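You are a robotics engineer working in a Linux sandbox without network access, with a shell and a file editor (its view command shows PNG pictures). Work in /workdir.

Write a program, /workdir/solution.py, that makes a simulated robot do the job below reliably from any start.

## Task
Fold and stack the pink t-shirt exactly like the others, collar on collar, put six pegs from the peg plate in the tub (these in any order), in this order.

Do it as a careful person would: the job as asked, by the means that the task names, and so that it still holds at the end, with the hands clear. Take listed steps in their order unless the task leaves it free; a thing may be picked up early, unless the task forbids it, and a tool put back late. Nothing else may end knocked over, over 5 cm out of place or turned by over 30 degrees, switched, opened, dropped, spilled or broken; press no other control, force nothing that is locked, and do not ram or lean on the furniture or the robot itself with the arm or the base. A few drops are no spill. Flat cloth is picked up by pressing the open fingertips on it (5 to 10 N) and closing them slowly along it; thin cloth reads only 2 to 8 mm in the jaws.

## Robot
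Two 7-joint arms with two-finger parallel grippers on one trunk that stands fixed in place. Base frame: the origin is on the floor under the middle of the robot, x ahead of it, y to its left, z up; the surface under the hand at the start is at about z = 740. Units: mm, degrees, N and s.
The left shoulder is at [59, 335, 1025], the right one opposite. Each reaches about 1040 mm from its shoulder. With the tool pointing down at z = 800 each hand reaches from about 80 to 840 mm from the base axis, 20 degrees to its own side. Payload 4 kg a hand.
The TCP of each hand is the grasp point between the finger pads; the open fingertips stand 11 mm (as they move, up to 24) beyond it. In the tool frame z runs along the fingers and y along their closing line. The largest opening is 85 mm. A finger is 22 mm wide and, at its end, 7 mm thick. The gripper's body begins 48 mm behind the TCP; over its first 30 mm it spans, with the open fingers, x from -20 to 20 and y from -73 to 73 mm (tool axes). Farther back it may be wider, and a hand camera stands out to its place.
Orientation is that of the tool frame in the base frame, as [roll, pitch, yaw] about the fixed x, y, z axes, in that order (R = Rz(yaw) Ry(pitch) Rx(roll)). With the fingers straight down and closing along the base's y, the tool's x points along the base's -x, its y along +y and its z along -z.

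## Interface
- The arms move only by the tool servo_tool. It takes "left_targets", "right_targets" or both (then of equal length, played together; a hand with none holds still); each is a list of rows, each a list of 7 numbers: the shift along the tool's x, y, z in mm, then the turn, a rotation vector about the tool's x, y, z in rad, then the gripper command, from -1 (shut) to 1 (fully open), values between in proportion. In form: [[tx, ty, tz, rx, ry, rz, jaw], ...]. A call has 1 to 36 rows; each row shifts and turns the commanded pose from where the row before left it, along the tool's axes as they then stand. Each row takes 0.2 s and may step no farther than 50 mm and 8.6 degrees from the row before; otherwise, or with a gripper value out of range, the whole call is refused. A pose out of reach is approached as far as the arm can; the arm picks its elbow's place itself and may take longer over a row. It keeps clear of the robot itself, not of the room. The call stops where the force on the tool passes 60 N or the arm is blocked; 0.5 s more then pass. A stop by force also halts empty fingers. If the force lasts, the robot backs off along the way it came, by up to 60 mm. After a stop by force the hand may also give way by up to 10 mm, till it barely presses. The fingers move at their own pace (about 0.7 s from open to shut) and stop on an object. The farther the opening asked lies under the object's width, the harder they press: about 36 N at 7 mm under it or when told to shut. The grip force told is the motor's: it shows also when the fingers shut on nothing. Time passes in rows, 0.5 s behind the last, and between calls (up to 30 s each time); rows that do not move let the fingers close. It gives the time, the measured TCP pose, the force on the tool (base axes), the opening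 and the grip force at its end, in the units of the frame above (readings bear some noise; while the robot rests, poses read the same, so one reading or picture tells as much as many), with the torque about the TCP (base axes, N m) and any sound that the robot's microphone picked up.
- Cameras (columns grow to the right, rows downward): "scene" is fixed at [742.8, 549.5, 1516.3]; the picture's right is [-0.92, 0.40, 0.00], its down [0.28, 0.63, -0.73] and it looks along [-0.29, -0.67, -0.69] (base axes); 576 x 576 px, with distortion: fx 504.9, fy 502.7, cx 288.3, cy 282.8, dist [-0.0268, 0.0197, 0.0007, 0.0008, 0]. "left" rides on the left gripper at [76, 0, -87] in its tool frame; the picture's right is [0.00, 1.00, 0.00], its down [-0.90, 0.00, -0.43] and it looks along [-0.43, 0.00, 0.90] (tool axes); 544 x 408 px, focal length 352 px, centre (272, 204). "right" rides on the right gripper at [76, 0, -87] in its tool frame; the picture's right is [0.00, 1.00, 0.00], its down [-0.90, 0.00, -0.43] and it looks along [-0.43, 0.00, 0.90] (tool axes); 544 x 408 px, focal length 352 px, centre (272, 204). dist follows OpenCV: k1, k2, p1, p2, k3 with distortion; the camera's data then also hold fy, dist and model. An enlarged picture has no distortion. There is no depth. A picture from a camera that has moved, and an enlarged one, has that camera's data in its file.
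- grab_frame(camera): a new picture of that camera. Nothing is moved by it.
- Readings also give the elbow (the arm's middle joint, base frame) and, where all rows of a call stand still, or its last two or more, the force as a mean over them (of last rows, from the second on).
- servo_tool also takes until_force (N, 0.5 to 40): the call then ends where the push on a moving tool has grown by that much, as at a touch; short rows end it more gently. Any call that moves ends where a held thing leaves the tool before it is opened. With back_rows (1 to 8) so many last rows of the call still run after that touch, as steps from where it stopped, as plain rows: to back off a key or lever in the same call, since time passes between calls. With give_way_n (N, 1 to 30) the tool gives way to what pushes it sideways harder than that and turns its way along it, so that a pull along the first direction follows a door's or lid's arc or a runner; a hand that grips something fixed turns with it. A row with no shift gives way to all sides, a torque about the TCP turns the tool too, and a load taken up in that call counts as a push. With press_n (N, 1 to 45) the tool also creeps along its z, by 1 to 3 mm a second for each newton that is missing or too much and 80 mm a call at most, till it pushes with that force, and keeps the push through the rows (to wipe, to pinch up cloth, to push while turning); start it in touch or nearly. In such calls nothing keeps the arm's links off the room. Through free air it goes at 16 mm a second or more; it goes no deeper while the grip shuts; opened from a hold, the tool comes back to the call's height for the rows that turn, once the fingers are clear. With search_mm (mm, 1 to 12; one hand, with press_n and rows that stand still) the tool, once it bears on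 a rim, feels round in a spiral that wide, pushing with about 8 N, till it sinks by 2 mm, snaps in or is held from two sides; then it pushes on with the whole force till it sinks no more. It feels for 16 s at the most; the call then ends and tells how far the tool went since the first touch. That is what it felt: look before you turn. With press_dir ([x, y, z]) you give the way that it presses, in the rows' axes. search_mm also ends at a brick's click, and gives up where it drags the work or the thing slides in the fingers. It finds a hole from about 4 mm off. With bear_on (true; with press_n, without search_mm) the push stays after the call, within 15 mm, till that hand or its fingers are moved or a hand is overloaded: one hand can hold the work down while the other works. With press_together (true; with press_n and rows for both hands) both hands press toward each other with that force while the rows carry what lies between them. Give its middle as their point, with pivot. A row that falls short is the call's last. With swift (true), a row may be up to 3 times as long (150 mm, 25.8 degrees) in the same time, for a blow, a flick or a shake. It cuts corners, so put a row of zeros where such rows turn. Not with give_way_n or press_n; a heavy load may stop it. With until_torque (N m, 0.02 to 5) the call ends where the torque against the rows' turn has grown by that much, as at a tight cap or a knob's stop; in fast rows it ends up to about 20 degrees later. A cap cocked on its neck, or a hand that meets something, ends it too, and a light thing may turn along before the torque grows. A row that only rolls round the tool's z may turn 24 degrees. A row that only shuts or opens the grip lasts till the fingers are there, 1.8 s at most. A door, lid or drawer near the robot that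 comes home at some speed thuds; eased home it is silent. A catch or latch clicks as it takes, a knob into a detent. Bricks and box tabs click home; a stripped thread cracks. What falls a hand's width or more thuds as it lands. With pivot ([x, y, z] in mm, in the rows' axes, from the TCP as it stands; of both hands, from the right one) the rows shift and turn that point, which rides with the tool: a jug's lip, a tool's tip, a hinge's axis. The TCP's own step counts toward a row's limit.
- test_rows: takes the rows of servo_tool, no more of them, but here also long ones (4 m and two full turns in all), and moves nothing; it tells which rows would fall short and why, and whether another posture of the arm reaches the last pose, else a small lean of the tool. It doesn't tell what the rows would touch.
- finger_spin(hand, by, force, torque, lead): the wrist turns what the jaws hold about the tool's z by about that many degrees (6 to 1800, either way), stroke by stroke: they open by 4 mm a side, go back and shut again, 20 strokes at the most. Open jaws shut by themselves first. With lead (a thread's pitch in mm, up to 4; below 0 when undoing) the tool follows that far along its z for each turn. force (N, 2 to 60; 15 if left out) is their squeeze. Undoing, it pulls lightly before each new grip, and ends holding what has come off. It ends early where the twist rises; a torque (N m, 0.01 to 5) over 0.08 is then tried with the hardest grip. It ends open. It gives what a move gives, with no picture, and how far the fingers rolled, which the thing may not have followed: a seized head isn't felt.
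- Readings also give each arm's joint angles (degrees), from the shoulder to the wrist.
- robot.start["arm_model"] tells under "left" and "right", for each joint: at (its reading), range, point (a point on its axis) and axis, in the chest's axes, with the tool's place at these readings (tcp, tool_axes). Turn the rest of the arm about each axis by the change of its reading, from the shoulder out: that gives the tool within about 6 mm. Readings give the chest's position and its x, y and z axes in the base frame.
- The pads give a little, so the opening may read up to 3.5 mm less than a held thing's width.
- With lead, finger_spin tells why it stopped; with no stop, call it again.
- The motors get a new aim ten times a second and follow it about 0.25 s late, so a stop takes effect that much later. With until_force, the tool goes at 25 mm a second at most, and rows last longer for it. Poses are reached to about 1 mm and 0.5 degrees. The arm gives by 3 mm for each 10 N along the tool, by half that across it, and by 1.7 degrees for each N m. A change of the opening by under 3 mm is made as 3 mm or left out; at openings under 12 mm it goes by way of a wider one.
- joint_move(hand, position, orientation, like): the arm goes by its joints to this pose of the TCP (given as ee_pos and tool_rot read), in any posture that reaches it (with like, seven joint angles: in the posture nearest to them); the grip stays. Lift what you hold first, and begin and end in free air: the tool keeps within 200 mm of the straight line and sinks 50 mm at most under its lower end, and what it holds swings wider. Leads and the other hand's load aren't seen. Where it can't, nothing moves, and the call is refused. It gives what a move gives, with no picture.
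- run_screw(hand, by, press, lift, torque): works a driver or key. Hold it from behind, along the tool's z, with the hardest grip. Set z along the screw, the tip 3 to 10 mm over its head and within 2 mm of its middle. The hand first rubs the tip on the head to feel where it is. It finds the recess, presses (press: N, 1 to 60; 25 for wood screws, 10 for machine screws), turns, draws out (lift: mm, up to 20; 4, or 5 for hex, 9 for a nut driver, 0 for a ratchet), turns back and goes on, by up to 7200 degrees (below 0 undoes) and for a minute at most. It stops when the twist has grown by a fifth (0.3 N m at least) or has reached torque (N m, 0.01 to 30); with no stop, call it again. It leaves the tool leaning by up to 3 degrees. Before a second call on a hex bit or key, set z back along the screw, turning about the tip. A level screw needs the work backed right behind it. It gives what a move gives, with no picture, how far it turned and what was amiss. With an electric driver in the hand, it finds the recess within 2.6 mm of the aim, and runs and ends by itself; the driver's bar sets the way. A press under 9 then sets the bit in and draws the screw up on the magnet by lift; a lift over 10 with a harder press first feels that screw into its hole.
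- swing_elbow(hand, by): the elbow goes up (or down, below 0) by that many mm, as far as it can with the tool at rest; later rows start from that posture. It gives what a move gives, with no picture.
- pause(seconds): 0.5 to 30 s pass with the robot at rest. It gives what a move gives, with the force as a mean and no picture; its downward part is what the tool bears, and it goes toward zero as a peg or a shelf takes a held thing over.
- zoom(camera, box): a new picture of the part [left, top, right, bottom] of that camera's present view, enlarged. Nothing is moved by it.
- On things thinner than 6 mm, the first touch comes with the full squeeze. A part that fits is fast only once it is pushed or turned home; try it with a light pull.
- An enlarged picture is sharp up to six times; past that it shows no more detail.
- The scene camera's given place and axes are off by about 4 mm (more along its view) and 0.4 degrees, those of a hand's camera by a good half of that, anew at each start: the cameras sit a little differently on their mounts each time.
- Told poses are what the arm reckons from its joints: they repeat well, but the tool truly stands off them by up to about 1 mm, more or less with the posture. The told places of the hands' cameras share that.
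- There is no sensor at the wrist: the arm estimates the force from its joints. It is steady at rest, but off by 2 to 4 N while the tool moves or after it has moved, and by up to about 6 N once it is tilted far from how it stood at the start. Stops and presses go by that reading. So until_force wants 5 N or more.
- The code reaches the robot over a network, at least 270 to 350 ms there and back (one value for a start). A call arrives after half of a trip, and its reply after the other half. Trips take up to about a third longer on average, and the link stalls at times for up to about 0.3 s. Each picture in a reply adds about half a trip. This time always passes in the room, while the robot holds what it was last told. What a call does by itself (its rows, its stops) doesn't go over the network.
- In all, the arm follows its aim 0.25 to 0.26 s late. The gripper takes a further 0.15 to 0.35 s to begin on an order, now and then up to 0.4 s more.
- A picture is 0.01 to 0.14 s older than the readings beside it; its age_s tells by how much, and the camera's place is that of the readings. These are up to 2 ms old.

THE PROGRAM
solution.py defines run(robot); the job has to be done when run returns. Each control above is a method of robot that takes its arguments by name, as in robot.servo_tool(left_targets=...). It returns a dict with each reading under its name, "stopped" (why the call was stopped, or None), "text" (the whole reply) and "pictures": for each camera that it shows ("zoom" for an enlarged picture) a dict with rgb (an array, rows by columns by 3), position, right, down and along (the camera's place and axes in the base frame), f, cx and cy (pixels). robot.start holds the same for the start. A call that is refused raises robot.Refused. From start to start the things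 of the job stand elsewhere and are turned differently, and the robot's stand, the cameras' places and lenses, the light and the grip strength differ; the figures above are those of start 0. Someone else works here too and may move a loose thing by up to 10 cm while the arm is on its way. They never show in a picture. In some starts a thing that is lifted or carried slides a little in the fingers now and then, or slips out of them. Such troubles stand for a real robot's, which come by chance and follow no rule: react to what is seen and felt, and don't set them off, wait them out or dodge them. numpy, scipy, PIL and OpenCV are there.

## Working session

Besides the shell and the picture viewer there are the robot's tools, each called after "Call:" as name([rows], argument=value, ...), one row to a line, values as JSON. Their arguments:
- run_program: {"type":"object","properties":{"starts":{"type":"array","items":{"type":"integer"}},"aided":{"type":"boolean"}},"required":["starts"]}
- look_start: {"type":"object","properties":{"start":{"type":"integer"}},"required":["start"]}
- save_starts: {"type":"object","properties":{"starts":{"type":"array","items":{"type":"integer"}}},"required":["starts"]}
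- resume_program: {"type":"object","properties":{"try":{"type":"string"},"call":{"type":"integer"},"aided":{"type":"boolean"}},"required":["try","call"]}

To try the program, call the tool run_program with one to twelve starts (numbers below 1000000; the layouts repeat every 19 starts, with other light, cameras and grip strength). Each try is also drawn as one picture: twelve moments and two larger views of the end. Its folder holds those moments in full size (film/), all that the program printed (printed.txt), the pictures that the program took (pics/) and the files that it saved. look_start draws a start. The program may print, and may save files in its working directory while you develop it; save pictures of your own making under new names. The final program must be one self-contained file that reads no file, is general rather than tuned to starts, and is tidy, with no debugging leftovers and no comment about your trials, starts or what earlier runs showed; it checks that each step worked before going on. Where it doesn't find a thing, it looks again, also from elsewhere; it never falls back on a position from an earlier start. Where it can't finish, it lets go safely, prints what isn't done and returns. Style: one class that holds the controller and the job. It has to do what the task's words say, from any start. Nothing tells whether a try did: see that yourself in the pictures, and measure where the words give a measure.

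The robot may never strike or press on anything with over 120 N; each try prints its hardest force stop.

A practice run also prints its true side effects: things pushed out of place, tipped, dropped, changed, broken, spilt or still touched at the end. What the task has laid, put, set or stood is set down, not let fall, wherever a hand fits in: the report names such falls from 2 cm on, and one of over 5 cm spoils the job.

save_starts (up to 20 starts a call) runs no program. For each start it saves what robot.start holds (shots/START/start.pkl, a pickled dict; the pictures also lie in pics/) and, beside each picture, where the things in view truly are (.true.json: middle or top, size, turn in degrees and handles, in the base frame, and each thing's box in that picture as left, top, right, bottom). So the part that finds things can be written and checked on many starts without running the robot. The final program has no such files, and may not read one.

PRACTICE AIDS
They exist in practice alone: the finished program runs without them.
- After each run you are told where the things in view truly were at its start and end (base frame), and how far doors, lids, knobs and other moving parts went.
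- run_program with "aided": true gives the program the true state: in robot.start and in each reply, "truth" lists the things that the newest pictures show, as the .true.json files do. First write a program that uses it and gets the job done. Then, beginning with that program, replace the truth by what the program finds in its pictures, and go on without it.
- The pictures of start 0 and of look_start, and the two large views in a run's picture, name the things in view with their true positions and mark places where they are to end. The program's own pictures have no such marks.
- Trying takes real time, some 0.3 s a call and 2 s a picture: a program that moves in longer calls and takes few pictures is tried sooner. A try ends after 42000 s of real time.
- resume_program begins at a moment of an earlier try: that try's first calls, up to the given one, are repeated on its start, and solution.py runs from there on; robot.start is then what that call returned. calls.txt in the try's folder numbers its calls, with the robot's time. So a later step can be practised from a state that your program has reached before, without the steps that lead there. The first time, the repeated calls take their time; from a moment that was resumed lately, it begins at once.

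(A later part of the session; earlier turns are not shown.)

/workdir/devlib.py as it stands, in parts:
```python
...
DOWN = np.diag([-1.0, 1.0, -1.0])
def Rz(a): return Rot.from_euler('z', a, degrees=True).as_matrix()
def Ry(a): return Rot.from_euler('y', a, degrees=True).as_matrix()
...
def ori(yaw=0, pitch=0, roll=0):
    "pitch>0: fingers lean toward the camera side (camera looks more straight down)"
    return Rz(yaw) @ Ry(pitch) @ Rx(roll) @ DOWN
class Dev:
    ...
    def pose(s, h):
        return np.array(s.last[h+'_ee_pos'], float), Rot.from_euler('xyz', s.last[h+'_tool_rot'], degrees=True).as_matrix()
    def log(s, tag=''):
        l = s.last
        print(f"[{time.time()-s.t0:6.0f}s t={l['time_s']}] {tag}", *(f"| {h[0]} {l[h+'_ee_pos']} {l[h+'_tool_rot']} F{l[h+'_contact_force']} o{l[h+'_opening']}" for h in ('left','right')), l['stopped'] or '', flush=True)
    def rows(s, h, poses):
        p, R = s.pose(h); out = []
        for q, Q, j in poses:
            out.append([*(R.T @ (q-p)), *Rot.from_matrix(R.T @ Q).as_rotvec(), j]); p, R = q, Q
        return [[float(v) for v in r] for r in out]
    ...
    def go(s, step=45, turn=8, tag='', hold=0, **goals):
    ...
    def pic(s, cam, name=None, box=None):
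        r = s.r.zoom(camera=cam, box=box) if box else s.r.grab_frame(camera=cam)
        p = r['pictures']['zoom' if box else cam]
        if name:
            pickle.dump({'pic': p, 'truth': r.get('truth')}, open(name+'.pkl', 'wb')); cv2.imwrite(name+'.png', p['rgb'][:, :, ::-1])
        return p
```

View /workdir/tmp/o.png

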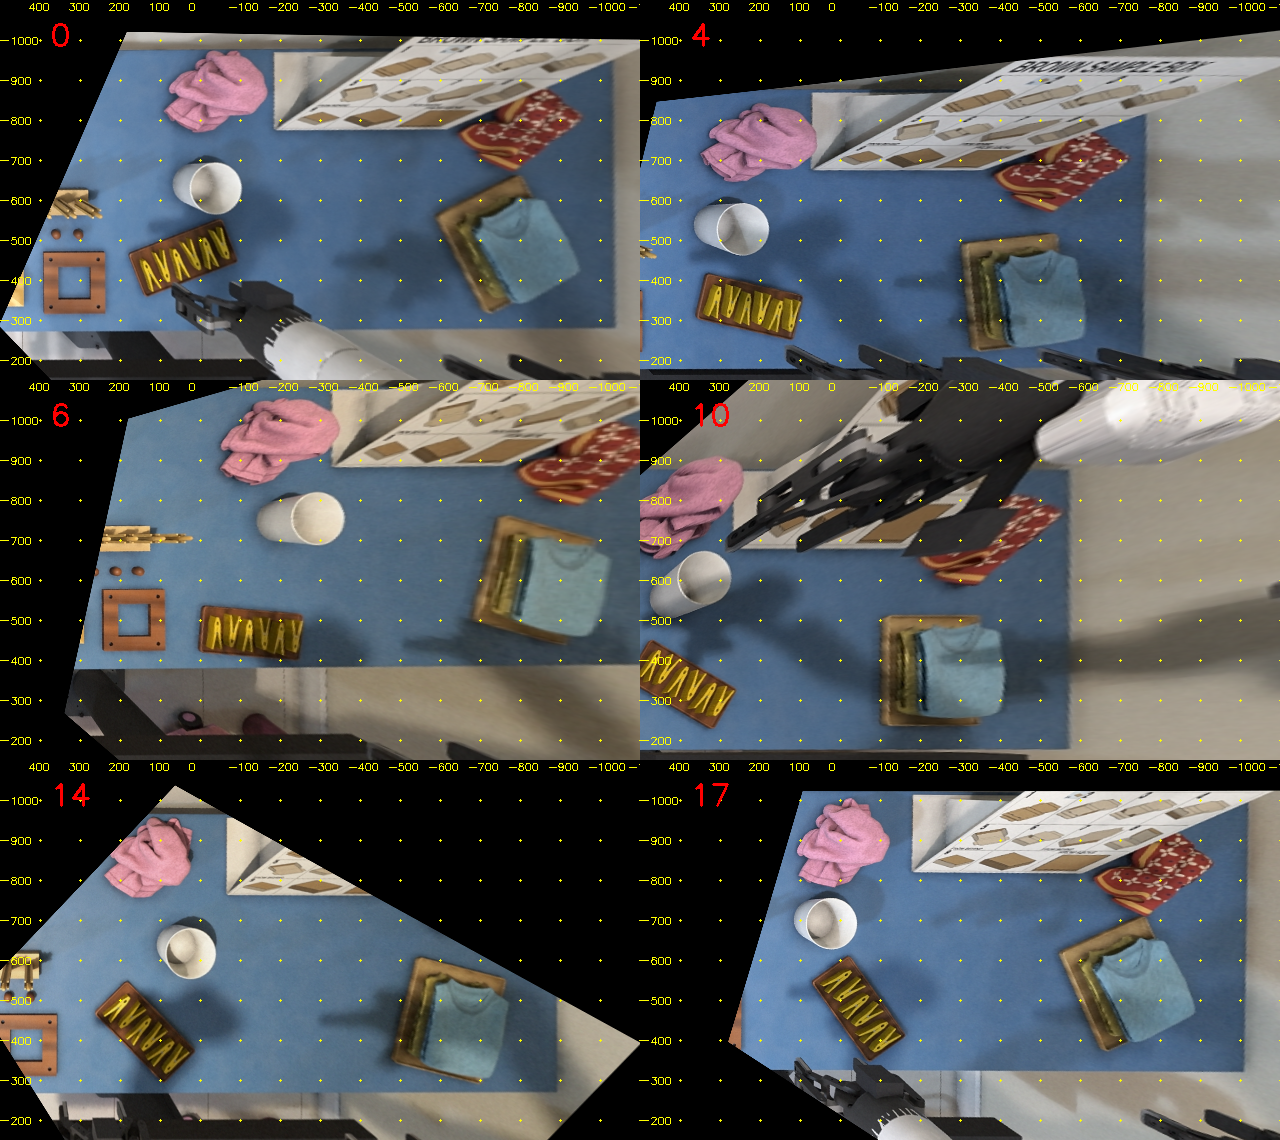

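```bash
cd /workdir; cat > solution.py <<'EOF'
import sys, os
sys.path.insert(0,'/workdir')
from devlib import *
def run(robot):
    d=Dev(robot)
    r=d.go(right=[([450,-300,1100],ori(-90,0),1),([480,-340,1150],ori(-179,0),1),([530,-340,1330],ori(-180,25),1)],
           left=[([500,200,1100],ori(90,0),1),([550,200,1100],ori(160,15),1),([780,0,1020],ori(160,35),1)])
    print(r['text'])
    d.pic('right','a')
    d.pic('left','b'); d.pic('left','b2',[136,60,408,264])
    r=d.go(right=([400,-700,1020],ori(-180,25),1),left=([660,0,900],ori(170,60),1))
    print(r['text'])
    d.pic('right','c'); d.pic('left','d')
    d.pic('scene','e',[10,340,170,500]); d.pic('scene','f',[110,110,270,230])
    r=d.go(right=([420,-500,860],ori(-240,70),1),left=([800,200,900],ori(120,60),1))
    d.pic('right','g'); d.pic('left','h'); d.pic('scene','i')
EOF
cat > mont.py <<'EOF'
import sys,cv2,numpy as np,glob,os
def mont(files,out,cols=2,w=None):
    ims=[cv2.imread(f) for f in files]
    if w: ims=[cv2.resize(i,(w,int(i.shape[0]*w/i.shape[1])),interpolation=cv2.INTER_AREA) for i in ims]
    for f,i in zip(files,ims): cv2.putText(i,os.path.basename(f)[:-4],(4,16),0,.5,(0,255,255),1)
    W=max(i.shape[1] for i in ims); rows=[]
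    for k in range(0,len(ims),cols):
        H=max(i.shape[0] for i in ims[k:k+cols]); r=np.zeros((H,W*cols,3),np.uint8)
        for j,i in enumerate(ims[k:k+cols]): r[:i.shape[0],j*W:j*W+i.shape[1]]=i
        rows.append(r)
    cv2.imwrite(out,np.vstack(rows))
if __name__=='__main__':
    run=sys.argv[1]
    run=sorted(glob.glob('runs/*'))[-1] if run=='last' else glob.glob(f'runs/{run}*')[0]
    fs=[f for n in sys.argv[4:] for f in sorted(glob.glob(f'{run}/{n}.png'))]
    mont(fs,'tmp/v.png',int(sys.argv[2]),int(sys.argv[3])); print(run,len(fs))
EOF
```

```text
(no output)
```

Call:
run_program(starts=[0])

```text
start 0: the program ran to its end; ended at 21 s after 13 calls; force stops 0; side effects: none; picture: runs/003_start0/film.png
truly, at the start (base frame, mm): pink t-shirt middle [868.0, -22.0, 772.0], its own corners (two of the hem, then the upper outer ends) [[947.0, -19.0, 741.0], [875.0, -26.0, 741.0], [820.0, 77.0, 741.0], [922.0, -100.0, 741.0]], the middle of its top edge [784.0, 2.0, 745.0], 20% lying open; peg middle [449.0, 68.0, 752.0], turned -159.0 degrees; tub top [640.0, 22.0, 744.0], turned -6.0 degrees; peg middle [443.0, 107.0, 752.0], turned 18.0 degrees; peg middle [497.0, -36.0, 752.0], turned 21.0 degrees; peg middle [476.0, -3.0, 752.0], turned -161.0 degrees; peg middle [470.0, 36.0, 752.0], turned 25.0 degrees; peg middle [422.0, 139.0, 752.0], turned -156.0 degrees; grooved post middle [600.0, 315.0, 829.0], turned -90.0 degrees; grooved post middle [600.0, 365.0, 829.0], turned -90.0 degrees; corner knob middle [520.0, 310.0, 752.0], turned -90.0 degrees; grooved post middle [600.0, 415.0, 829.0], turned -90.0 degrees; peg plate middle [460.0, 52.0, 745.0], turned -159.0 degrees; corner knob middle [520.0, 365.0, 752.0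], turned -90.0 degrees; top frame middle [400.0, 320.0, 745.0], turned -90.0 degrees; tub middle [640.0, 22.0, 778.0], turned -6.0 degrees
truly, at the end (base frame, mm): pink t-shirt middle [868.0, -22.0, 772.0], its own corners (two of the hem, then the upper outer ends) [[947.0, -19.0, 741.0], [875.0, -26.0, 741.0], [820.0, 77.0, 741.0], [922.0, -100.0, 741.0]], the middle of its top edge [784.0, 2.0, 745.0], 20% lying open; peg middle [497.0, -36.0, 752.0], turned 21.0 degrees; peg middle [476.0, -3.0, 752.0], turned -161.0 degrees; peg middle [470.0, 36.0, 752.0], turned 25.0 degrees; tub middle [640.0, 22.0, 778.0], turned -6.0 degrees; folded blue t-shirt middle [487.0, -738.0, 775.0], turned -62.0 degrees; folded yellow t-shirt middle [493.0, -734.0, 754.0], turned -65.0 degrees; clothes tray middle [490.0, -732.0, 746.0], turned -64.0 degrees; grooved post middle [600.0, 315.0, 829.0], turned -90.0 degrees; grooved post middle [600.0, 365.0, 829.0], turned -90.0 degrees; corner knob middle [520.0, 310.0, 752.0], turned -90.0 degrees; peg plate middle [460.0, 52.0, 745.0], turned -159.0 degrees; grooved post middle [600.0, 415.0, 829.0], turned -90.0 degrees; corner knob middle [520.0, 365.0, 752.0], turned -90.0 degrees; corner knob middle [520.0, 420.0, 752.0], turned -90.0 degrees; top frame middle [400.0, 320.0, 745.0], turned -90.0 degrees
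[    10s t=7.9]  | l [780.1, 0.7, 1019.9] [179.6, -34.9, -19.8] F[-1.1, 0.9, -0.6] o85.0 | r [529.9, -339.3, 1329.8] [179.8, -24.6, -0.1] F[-0.8, -0.4, -0.2] o85.0 
time_s: 7.9
left_ee_pos: [780.1, 0.7, 1019.9]
left_tool_rot: [179.6, -34.9, -19.8]
left_contact_force: [-1.1, 0.9, -0.6]
left_torque: [-0.35, -0.19, 0.02]
left_opening: 85.0
left_grasp_force: 0.1
left_joint angles: [21.2, 46.9, -11.3, 51.1, 15.6, 48.3, -13.3]
left_elbow: [348.2, 225.1, 1313.0]
right_ee_pos: [529.9, -339.3, 1329.8]
right_tool_rot: [179.8, -24.6, -0.1]
right_contact_force: [-0.8, -0.4, -0.2]
right_torque: [0.0, -0.13, -0.19]
right_opening: 85.0
right_grasp_force: 0.0
right_joint angles: [-1.8, 10.8, -0.3, 45.7, -0.3, 98.8, 1.2]
right_elbow: [139.1, -338.0, 1437.8]
left joints allow a turn about the tool's z of: [210.0, -190.0]
right joints allow a turn about the tool's z of: [180.0, -180.0]
chest position: [-0.1, 0.1, 1024.7]
chest axes: [[1.0, 0.0, 0.0], [0.0, 1.0, 0.0], [0.0, 0.0, 1.0]]
[    19s t=13.3]  | l [659.5, -0.6, 898.8] [-179.6, -59.9, -10.3] F[2.1, -0.5, 0.1] o85.0 | r [404.3, -700.0, 1019.9] [179.9, -25.4, 0.2] F[-0.3, -0.8, -1.0] o85.0 
time_s: 13.3
left_ee_pos: [659.5, -0.6, 898.8]
left_tool_rot: [-179.6, -59.9, -10.3]
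left_contact_force: [2.1, -0.5, 0.1]
left_torque: [-0.3, 0.2, 0.12]
left_opening: 85.0
left_grasp_force: 0.1
left_joint angles: [74.2, 55.4, 54.4, 109.2, 9.0, -20.8, -56.2]
left_elbow: [162.8, -4.1, 1260.1]
right_ee_pos: [404.3, -700.0, 1019.9]
right_tool_rot: [179.9, -25.4, 0.2]
right_contact_force: [-0.3, -0.8, -1.0]
right_torque: [0.18, -0.19, -0.05]
right_opening: 85.0
right_grasp_force: 0.0
right_joint angles: [-45.4, 19.3, 20.4, 94.7, -34.3, 60.0, 79.9]
right_elbow: [155.0, -434.0, 1420.9]
left joints allow a turn about the tool's z of: [350.0, -320.0]
right joints allow a turn about the tool's z of: [280.0, -100.0]
chest position: [-0.1, 0.1, 1024.7]
chest axes: [[1.0, 0.0, 0.0], [0.0, 1.0, 0.0], [0.0, 0.0, 1.0]]
[    29s t=19.4]  | l [744.1, 119.2, 900.3] [179.9, -60.3, -40.2] F[1.0, -2.9, 0.5] o85.0 | r [411.9, -599.2, 939.2] [171.1, -47.1, -23.6] F[-0.7, -0.8, 0.4] o85.0
```

```bash
cd /workdir; python3 mont.py last 3 0 a b b2 c d g h e f; cut -c1-250 runs/003*/printed.txt | grep -v -e torque -e chest -e grasp_f
```

```text
runs/003_start0 9
[    10s t=7.9]  | l [780.1, 0.7, 1019.9] [179.6, -34.9, -19.8] F[-1.1, 0.9, -0.6] o85.0 | r [529.9, -339.3, 1329.8] [179.8, -24.6, -0.1] F[-0.8, -0.4, -0.2] o85.0 
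time_s: 7.9
left_ee_pos: [780.1, 0.7, 1019.9]
left_tool_rot: [179.6, -34.9, -19.8]
left_contact_force: [-1.1, 0.9, -0.6]
left_opening: 85.0
left_joint angles: [21.2, 46.9, -11.3, 51.1, 15.6, 48.3, -13.3]
left_elbow: [348.2, 225.1, 1313.0]
right_ee_pos: [529.9, -339.3, 1329.8]
right_tool_rot: [179.8, -24.6, -0.1]
right_contact_force: [-0.8, -0.4, -0.2]
right_opening: 85.0
right_joint angles: [-1.8, 10.8, -0.3, 45.7, -0.3, 98.8, 1.2]
right_elbow: [139.1, -338.0, 1437.8]
left joints allow a turn about the tool's z of: [210.0, -190.0]
right joints allow a turn about the tool's z of: [180.0, -180.0]
[    19s t=13.3]  | l [659.5, -0.6, 898.8] [-179.6, -59.9, -10.3] F[2.1, -0.5, 0.1] o85.0 | r [404.3, -700.0, 1019.9] [179.9, -25.4, 0.2] F[-0.3, -0.8, -1.0] o85.0 
time_s: 13.3
left_ee_pos: [659.5, -0.6, 898.8]
left_tool_rot: [-179.6, -59.9, -10.3]
left_contact_force: [2.1, -0.5, 0.1]
left_opening: 85.0
left_joint angles: [74.2, 55.4, 54.4, 109.2, 9.0, -20.8, -56.2]
left_elbow: [162.8, -4.1, 1260.1]
right_ee_pos: [404.3, -700.0, 1019.9]
right_tool_rot: [179.9, -25.4, 0.2]
right_contact_force: [-0.3, -0.8, -1.0]
right_opening: 85.0
right_joint angles: [-45.4, 19.3, 20.4, 94.7, -34.3, 60.0, 79.9]
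right_elbow: [155.0, -434.0, 1420.9]
left joints allow a turn about the tool's z of: [350.0, -320.0]
right joints allow a turn about the tool's z of: [280.0, -100.0]
[    29s t=19.4]  | l [744.1, 119.2, 900.3] [179.9, -60.3, -40.2] F[1.0, -2.9, 0.5] o85.0 | r [411.9, -599.2, 939.2] [171.1, -47.1, -23.6] F[-0.7, -0.8, 0.4] o85.0 
```

View /workdir/tmp/v.png

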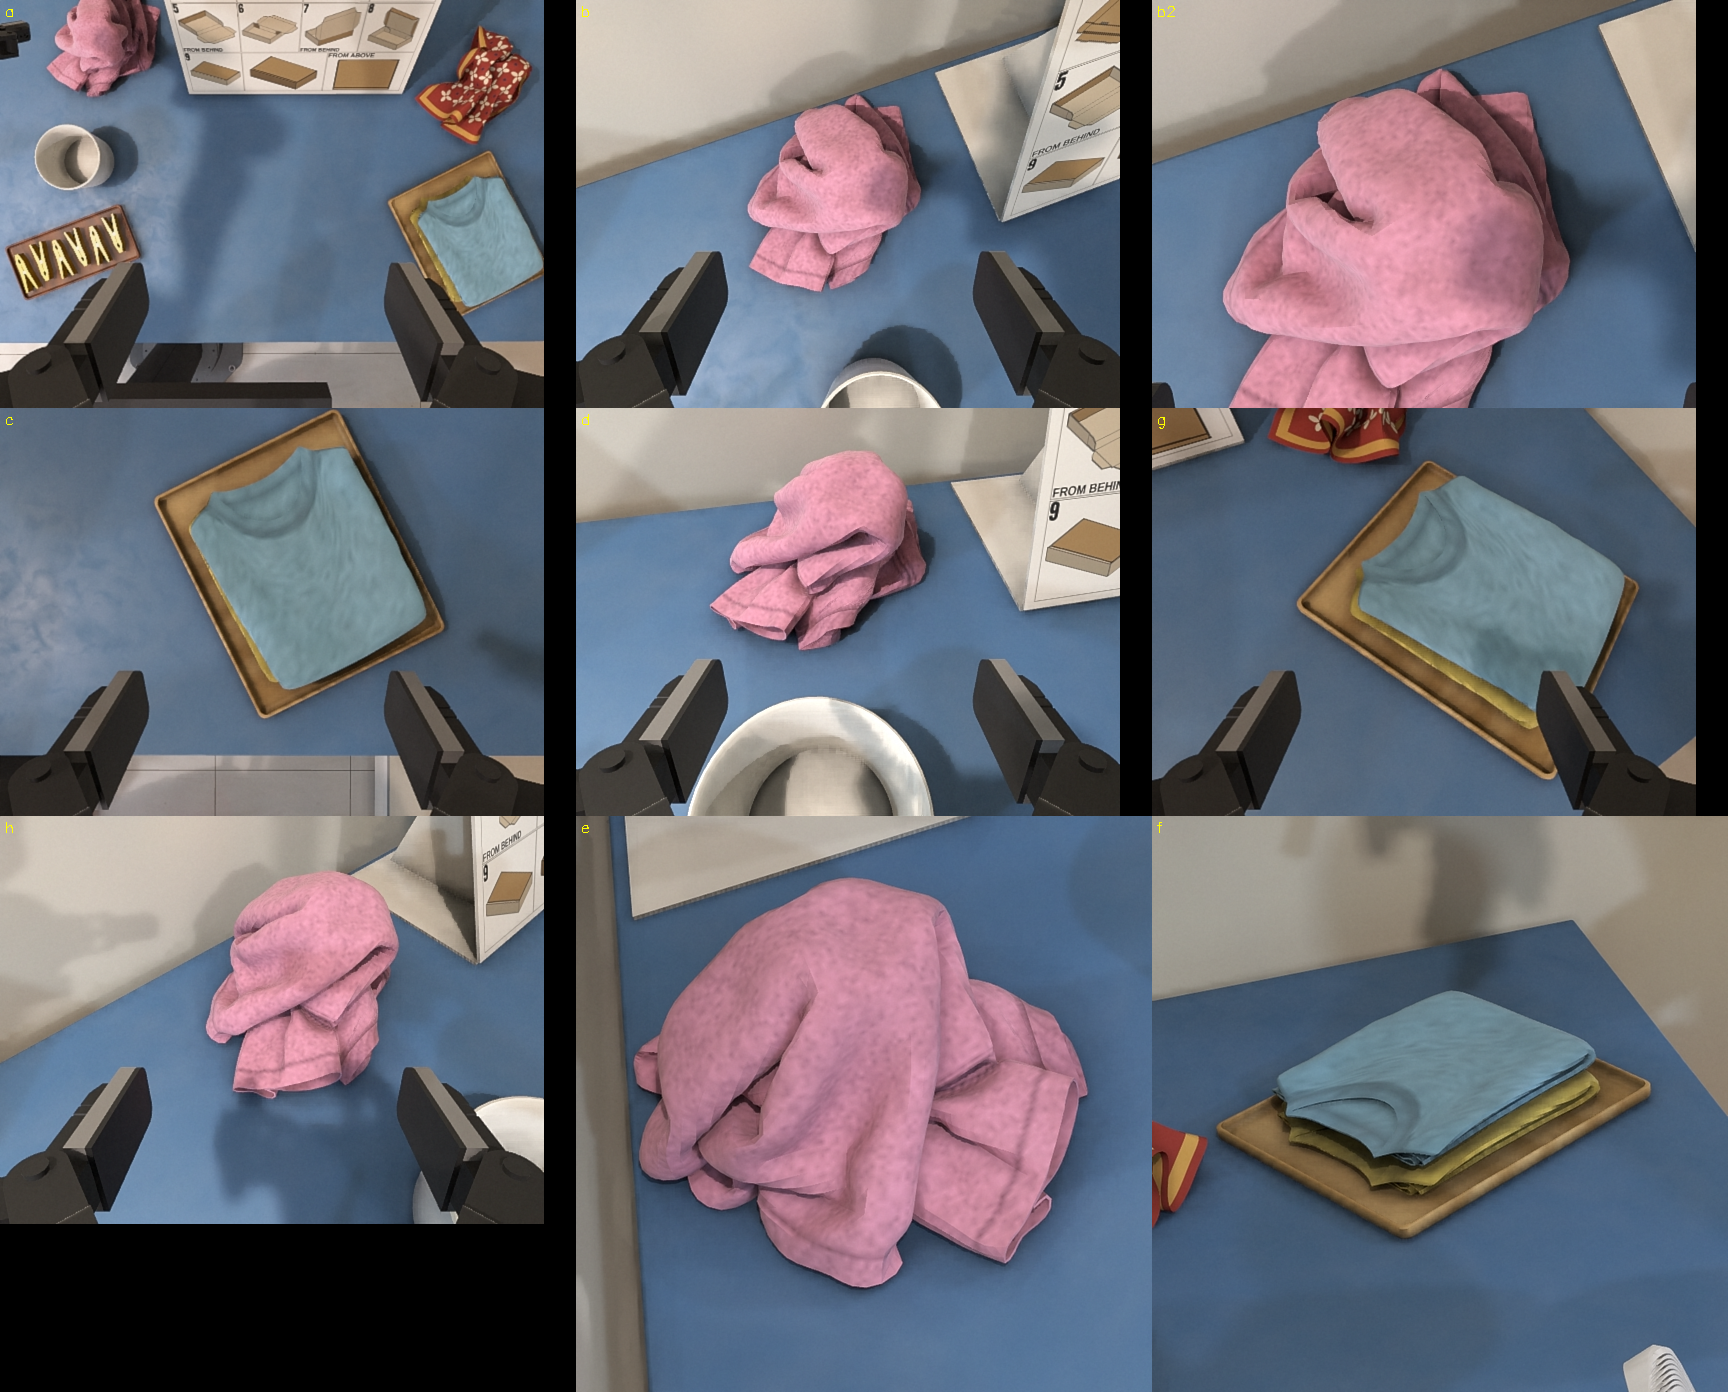

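```bash
cd /workdir; cat >> devlib.py <<'EOF'
def hand(az, tilt=0, spin=0):
    "camera side / lean toward azimuth az, tilt from the vertical, spin about the tool's z"
    return Rz(az+180) @ Ry(tilt) @ DOWN @ Rz(spin)
def shirt(r):
    for t in r.get('truth') or []:
        if t['name'].startswith('pink'): return {k:v for k,v in t.items() if k not in ('box','name','corners')}
def camera_pose(cam, target, up=(0,0,1)):
    "TCP pose that puts the hand camera at cam looking at target"
    a=np.array(target,float)-cam; a/=np.linalg.norm(a); r=np.cross(a,up); r/=np.linalg.norm(r); dn=np.cross(a,r)
    C=np.array([[0,1,0],[-0.9026,0,-0.4305],[-0.4305,0,0.9026]]).T
    R=np.stack([r,dn,a],1)@C.T
    R=Rot.from_matrix(R).as_matrix()
    return np.array(cam,float)-R@[76,0,-87],R
EOF
cat > solution.py <<'EOF'
import sys, os
sys.path.insert(0,'/workdir')
from devlib import *
def run(robot):
    d=Dev(robot)
    d.go(right=[([450,-300,1100],hand(90),1),([480,-300,1100],hand(20),1),([800,-40,960],hand(22,35),1)],
           left=[([500,200,1100],hand(-90),1),([450,300,1100],hand(-20,15),1),([450,250,1100],hand(-50,90),1)])
    d.go(right=([862,-22,825],None,1),step=25)
    d.pic('right','a0')
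    d.go(right=[(None,None,-1)],hold=4)
    d.go(right=([840,-30,1000],None,-1),step=25)
    d.pic('scene','a1'); print(shirt(d.last))
    d.go(right=([780,-30,1280],hand(22,60),-1),step=30)
    d.pic('scene','a2'); d.pic('left','a3'); print(shirt(d.last))
    d.go(right=([560,-200,1300],hand(22,60),-1),step=30,hold=5)
    d.pic('scene','a4'); d.pic('left','a5'); print(shirt(d.last))
    d.go(right=([560,-200,1300],hand(70,60),-1),hold=5)
    d.pic('scene','a6'); d.pic('left','a7'); d.pic('right','a8'); print(shirt(d.last))
EOF
```

```text
(no output)
```

Call:
run_program(starts=[0], aided=true)

```text
start 0: the program ran to its end; ended at 33 s after 16 calls; force stops 0; side effects: child tee is still touched; picture: runs/004_start0/film.png
truly, at the start (base frame, mm): pink t-shirt middle [868.0, -22.0, 772.0], its own corners (two of the hem, then the upper outer ends) [[947.0, -19.0, 741.0], [875.0, -26.0, 741.0], [820.0, 77.0, 741.0], [922.0, -100.0, 741.0]], the middle of its top edge [784.0, 2.0, 745.0], 20% lying open; peg middle [449.0, 68.0, 752.0], turned -159.0 degrees; tub top [640.0, 22.0, 744.0], turned -6.0 degrees; peg middle [443.0, 107.0, 752.0], turned 18.0 degrees; peg middle [497.0, -36.0, 752.0], turned 21.0 degrees; peg middle [476.0, -3.0, 752.0], turned -161.0 degrees; peg middle [470.0, 36.0, 752.0], turned 25.0 degrees; peg middle [422.0, 139.0, 752.0], turned -156.0 degrees; grooved post middle [600.0, 315.0, 829.0], turned -90.0 degrees; grooved post middle [600.0, 365.0, 829.0], turned -90.0 degrees; corner knob middle [520.0, 310.0, 752.0], turned -90.0 degrees; grooved post middle [600.0, 415.0, 829.0], turned -90.0 degrees; peg plate middle [460.0, 52.0, 745.0], turned -159.0 degrees; corner knob middle [520.0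, 365.0, 752.0], turned -90.0 degrees; top frame middle [400.0, 320.0, 745.0], turned -90.0 degrees; tub middle [640.0, 22.0, 778.0], turned -6.0 degrees
truly, at the end (base frame, mm): pink t-shirt middle [579.0, -172.0, 1181.0], its own corners (two of the hem, then the upper outer ends) [[571.0, -122.0, 1141.0], [584.0, -162.0, 1188.0], [531.0, -238.0, 1034.0], [591.0, -103.0, 1058.0]], the middle of its top edge [570.0, -170.0, 1066.0], 11% lying open; peg middle [449.0, 68.0, 752.0], turned -159.0 degrees; tub top [640.0, 22.0, 744.0], turned -6.0 degrees; peg middle [443.0, 107.0, 752.0], turned 18.0 degrees; peg middle [497.0, -36.0, 752.0], turned 21.0 degrees; peg middle [476.0, -3.0, 752.0], turned -161.0 degrees; peg middle [470.0, 36.0, 752.0], turned 25.0 degrees; peg middle [422.0, 139.0, 752.0], turned -156.0 degrees; grooved post middle [600.0, 315.0, 829.0], turned -90.0 degrees; grooved post middle [600.0, 365.0, 829.0], turned -90.0 degrees; grooved post middle [600.0, 415.0, 829.0], turned -90.0 degrees; corner knob middle [520.0, 310.0, 752.0], turned -90.0 degrees; top frame middle [400.0, 320.0, 745.0], turned -90.0 degrees; corner knob middle [520.0, 365.0, 752.0], turned -90.0 degrees; corner knob middle [520.0, 420.0, 752.0], turned -90.0 degrees; peg plate middle [460.0, 52.0, 745.0], turned -159.0 degrees
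[    10s t=8.3]  | l [449.8, 249.9, 1099.5] [-43.2, -90.0, 173.2] F[2.9, -1.4, 0.1] o85.0 | r [799.5, -41.2, 958.4] [179.9, -35.0, 22.1] F[-0.1, 0.4, -1.5] o85.0 
[    25s t=11.1]  | l [449.7, 249.6, 1099.7] [-37.2, -90.0, 167.1] F[3.2, -1.8, 0.6] o85.0 | r [862.3, -21.6, 825.8] [179.9, -35.0, 22.1] F[-0.5, 0.2, -1.1] o85.0 
[    80s t=15.5]  | l [449.6, 249.6, 1099.7] [145.1, -90.0, -15.2] F[3.3, -1.8, 0.5] o85.0 | r [861.6, -21.1, 825.4] [179.9, -35.0, 22.1] F[-0.7, 0.0, -0.3] o5.1 
[   118s t=18.0]  | l [449.7, 249.7, 1099.7] [143.6, -90.0, -13.7] F[3.1, -1.9, 0.5] o85.0 | r [840.4, -29.9, 999.5] [179.9, -34.8, 22.1] F[-0.5, 0.6, -3.0] o5.1 
{'centre': [858.0, -24.0, 875.0], 'top_z': 1017.0, 'own_corners': [[887.0, 24.0, 828.0], [869.0, -17.0, 874.0], [743.0, -71.0, 755.0], [912.0, 41.0, 745.0]], 'lies_open': 0.14, 'neck': [859.0, -73.0, 762.0]}
[   175s t=21.5]  | l [449.6, 249.6, 1099.7] [145.3, -90.0, -15.3] F[2.8, -2.2, 0.9] o85.0 | r [779.9, -30.7, 1280.0] [179.9, -60.1, 21.7] F[-0.7, -0.1, -2.2] o5.1 
{'centre': [818.0, -22.0, 1163.0], 'top_z': 1305.0, 'own_corners': [[850.0, 20.0, 1126.0], [830.0, -21.0, 1171.0], [733.0, -29.0, 1014.0], [873.0, 28.0, 1045.0]], 'lies_open': 0.12, 'neck': [816.0, -20.0, 1047.0]}
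[   284s t=26.4]  | l [449.7, 249.6, 1099.8] [147.6, -90.0, -17.6] F[2.6, -2.4, 1.1] o85.0 | r [561.2, -201.2, 1300.0] [-179.7, -60.0, 21.8] F[-0.3, 0.9, -2.6] o5.1 
{'centre': [597.0, -193.0, 1182.0], 'top_z': 1325.0, 'own_corners': [[628.0, -149.0, 1145.0], [609.0, -190.0, 1190.0], [512.0, -202.0, 1034.0], [661.0, -145.0, 1064.0]], 'lies_open': 0.11, 'neck': [592.0, -187.0, 1067.0]}
[   349s t=30.8]  | l [449.7, 249.7, 1099.6] [-37.2, -90.0, 167.2] F[2.6, -1.5, 0.9] o85.0 | r [560.1, -199.8, 1299.9] [180.0, -60.0, 70.3] F[0.3, 1.1, -3.1] o5.1 
{'centre': [580.0, -172.0, 1181.0], 'top_z': 1324.0, 'own_corners': [[571.0, -122.0, 1141.0], [584.0, -163.0, 1188.0], [531.0, -238.0, 1034.0], [593.0, -103.0, 1058.0]], 'lies_open': 0.11, 'neck': [571.0, -172.0, 1066.0]}
```

```bash
cd /workdir; python3 mont.py last 3 480 'a?'
```

```text
runs/004_start0 9
```

View /workdir/tmp/v.png

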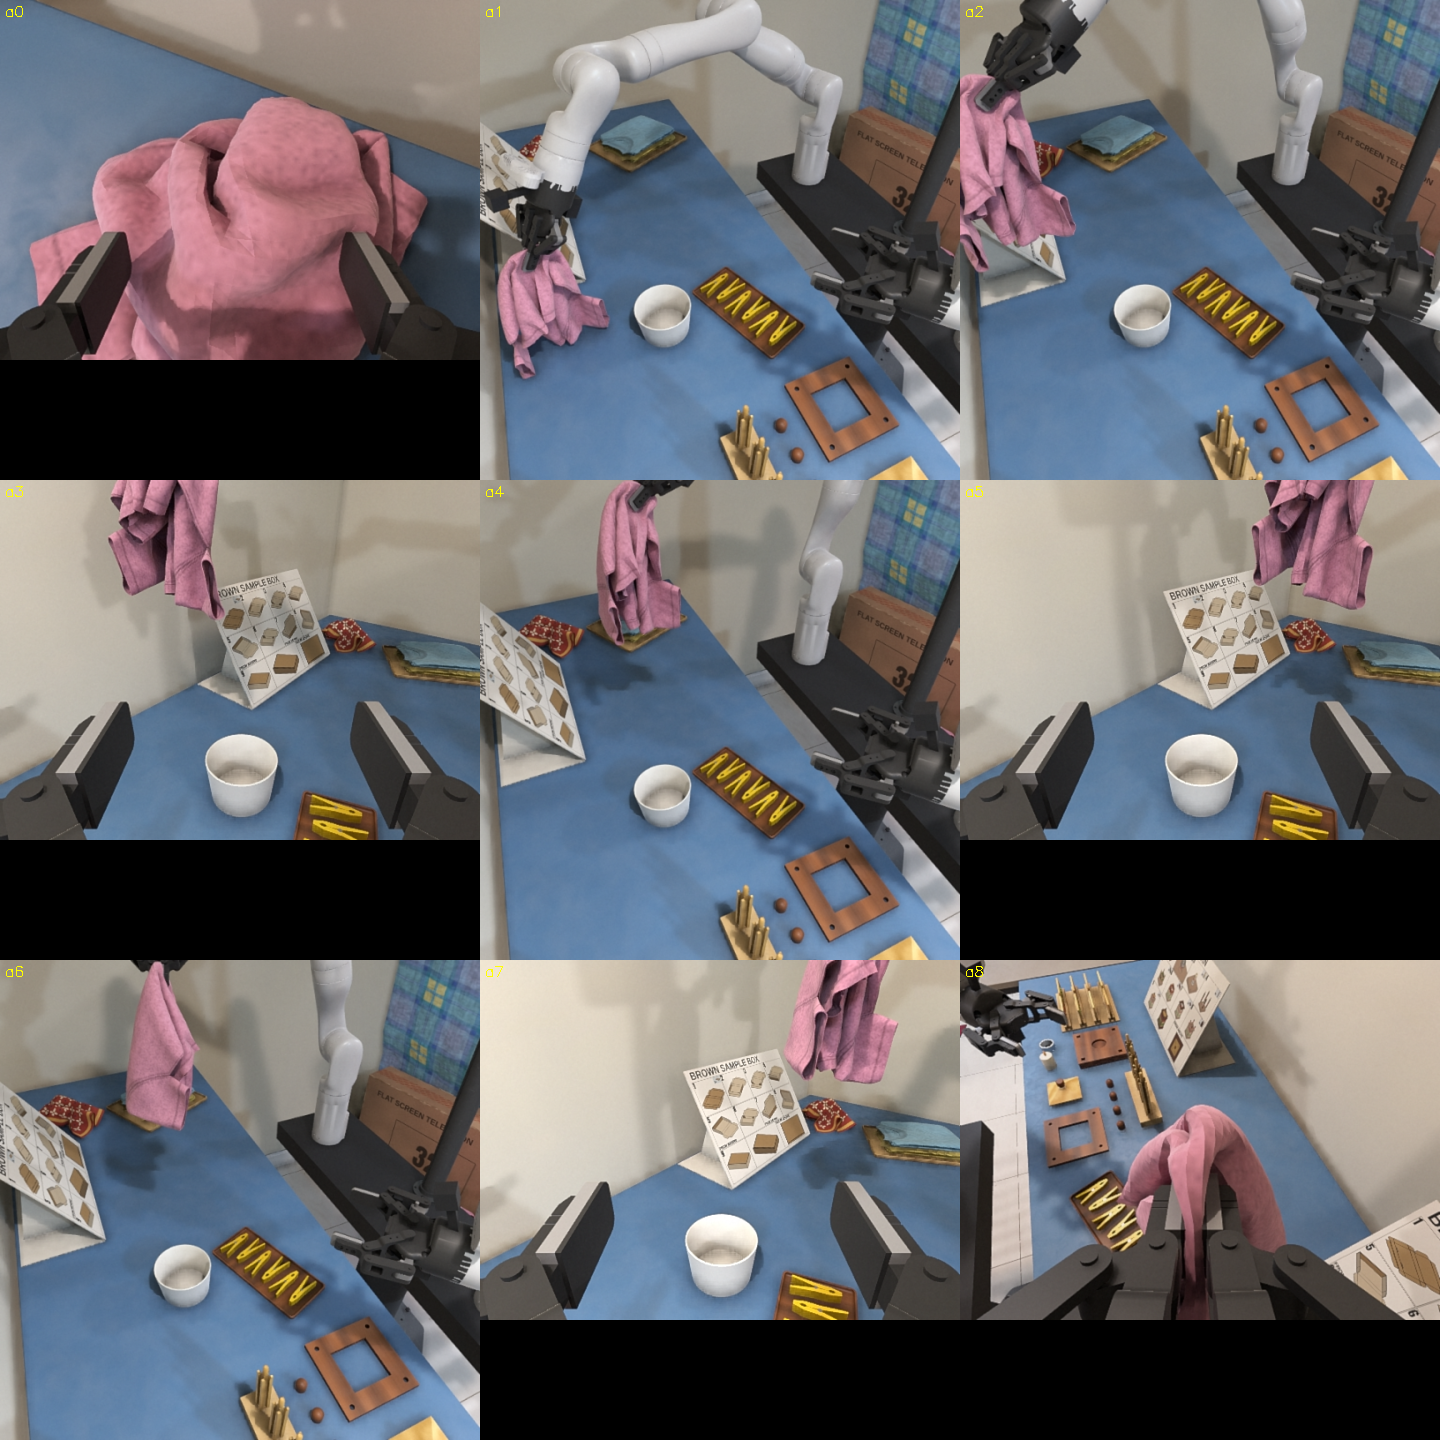

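```bash
cd /workdir; which gcc cc g++ clang tcc rustc go; python3 -c "import numba" ; python3 -c "import torch"; python3 -c "import mujoco"; python3 -c "import matplotlib; print('mpl')"; python3 -c "import sklearn"; python3 -c "import skimage"
cat > solution.py <<'EOF'
import sys, os
sys.path.insert(0,'/workdir')
from devlib import *
def run(robot):
    print(time.time())
    d=Dev(robot)
    d.go(right=[([450,-300,1100],hand(90),1),([480,-300,1000],hand(0),1)],step=140,turn=24,swift=True)
    d.go(right=([480,-300,800],hand(0),0),step=140,turn=24,swift=True)
    d.go(right=([480,-300,770],hand(0),0))
    d.go(right=([480,-300,750],hand(0),0),step=5,until_force=6,tag='until')
    d.last=robot.pause(seconds=0.5); d.log('pause')
    p=d.pose('right')[0]
    d.go(right=(p-[0,0,3],hand(0),0),hold=2,tag='-3')
    d.go(right=(None,None,0),hold=2,tag='zero')
    d.go(right=(None,None,0),hold=2,tag='zero')
    d.go(right=(d.pose('right')[0]+[0,0,20],None,0),hold=2,tag='+20')
    d.go(right=([480,-300,765],hand(0),0),tag='near')
    d.go(right=[(None,None,j) for j in (0,0,0,-.2,-.4,-.6,-.8,-1,-1)],press_n=7,tag='press close')
    print(d.last['text'])
    d.go(right=([480,-300,800],hand(0),1),tag='up')
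    d.go(right=([480,-300,740],hand(0),1),step=5,until_force=6,tag='until open')
    d.go(right=([680,-300,800],hand(0,40),-.2),tag='tilt')
    d.go(right=([680,-300,740],None,-.2),step=5,until_force=6,tag='until tilt')
    d.go(right=([680,-300,900],None,-.2),step=140,swift=True,tag='swift up')
    d.go(right=([680,-300,1350],hand(0,45),-.2),step=140,turn=24,swift=True,tag='swift up')
    d.go(right=([380,-300,1350],hand(0,45),-.2),step=150,turn=24,swift=True,tag='swift back')
    d.last=robot.pause(seconds=0.5); d.log('pause')
    d.go(right=([680,-300,1350],hand(0,45),-.2),step=50,tag='plain')
    d.last=robot.pause(seconds=0.5); d.log('pause')
    d.go(right=([680,-300,1350],hand(0,45),-.2),tag='again')
    print(time.time())
EOF
```

```text
which: no gcc in (/usr/local/sbin:/usr/local/bin:/usr/sbin:/usr/bin:/sbin:/bin)
which: no cc in (/usr/local/sbin:/usr/local/bin:/usr/sbin:/usr/bin:/sbin:/bin)
which: no g++ in (/usr/local/sbin:/usr/local/bin:/usr/sbin:/usr/bin:/sbin:/bin)
which: no clang in (/usr/local/sbin:/usr/local/bin:/usr/sbin:/usr/bin:/sbin:/bin)
which: no tcc in (/usr/local/sbin:/usr/local/bin:/usr/sbin:/usr/bin:/sbin:/bin)
which: no rustc in (/usr/local/sbin:/usr/local/bin:/usr/sbin:/usr/bin:/sbin:/bin)
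which: no go in (/usr/local/sbin:/usr/local/bin:/usr/sbin:/usr/bin:/sbin:/bin)
Traceback (most recent call last):
  File "<string>", line 1, in <module>
    import numba
ModuleNotFoundError: No module named 'numba'
Traceback (most recent call last):
  File "<string>", line 1, in <module>
    import torch
ModuleNotFoundError: No module named 'torch'
Traceback (most recent call last):
  File "<string>", line 1, in <module>
    import matplotlib; print('mpl')
    ^^^^^^^^^^^^^^^^^
ModuleNotFoundError: No module named 'matplotlib'
Traceback (most recent call last):
  File "<string>", line 1, in <module>
    import sklearn
ModuleNotFoundError: No module named 'sklearn'
Traceback (most recent call last):
  File "<string>", line 1, in <module>
    import skimage
ModuleNotFoundError: No module named 'skimage'
```

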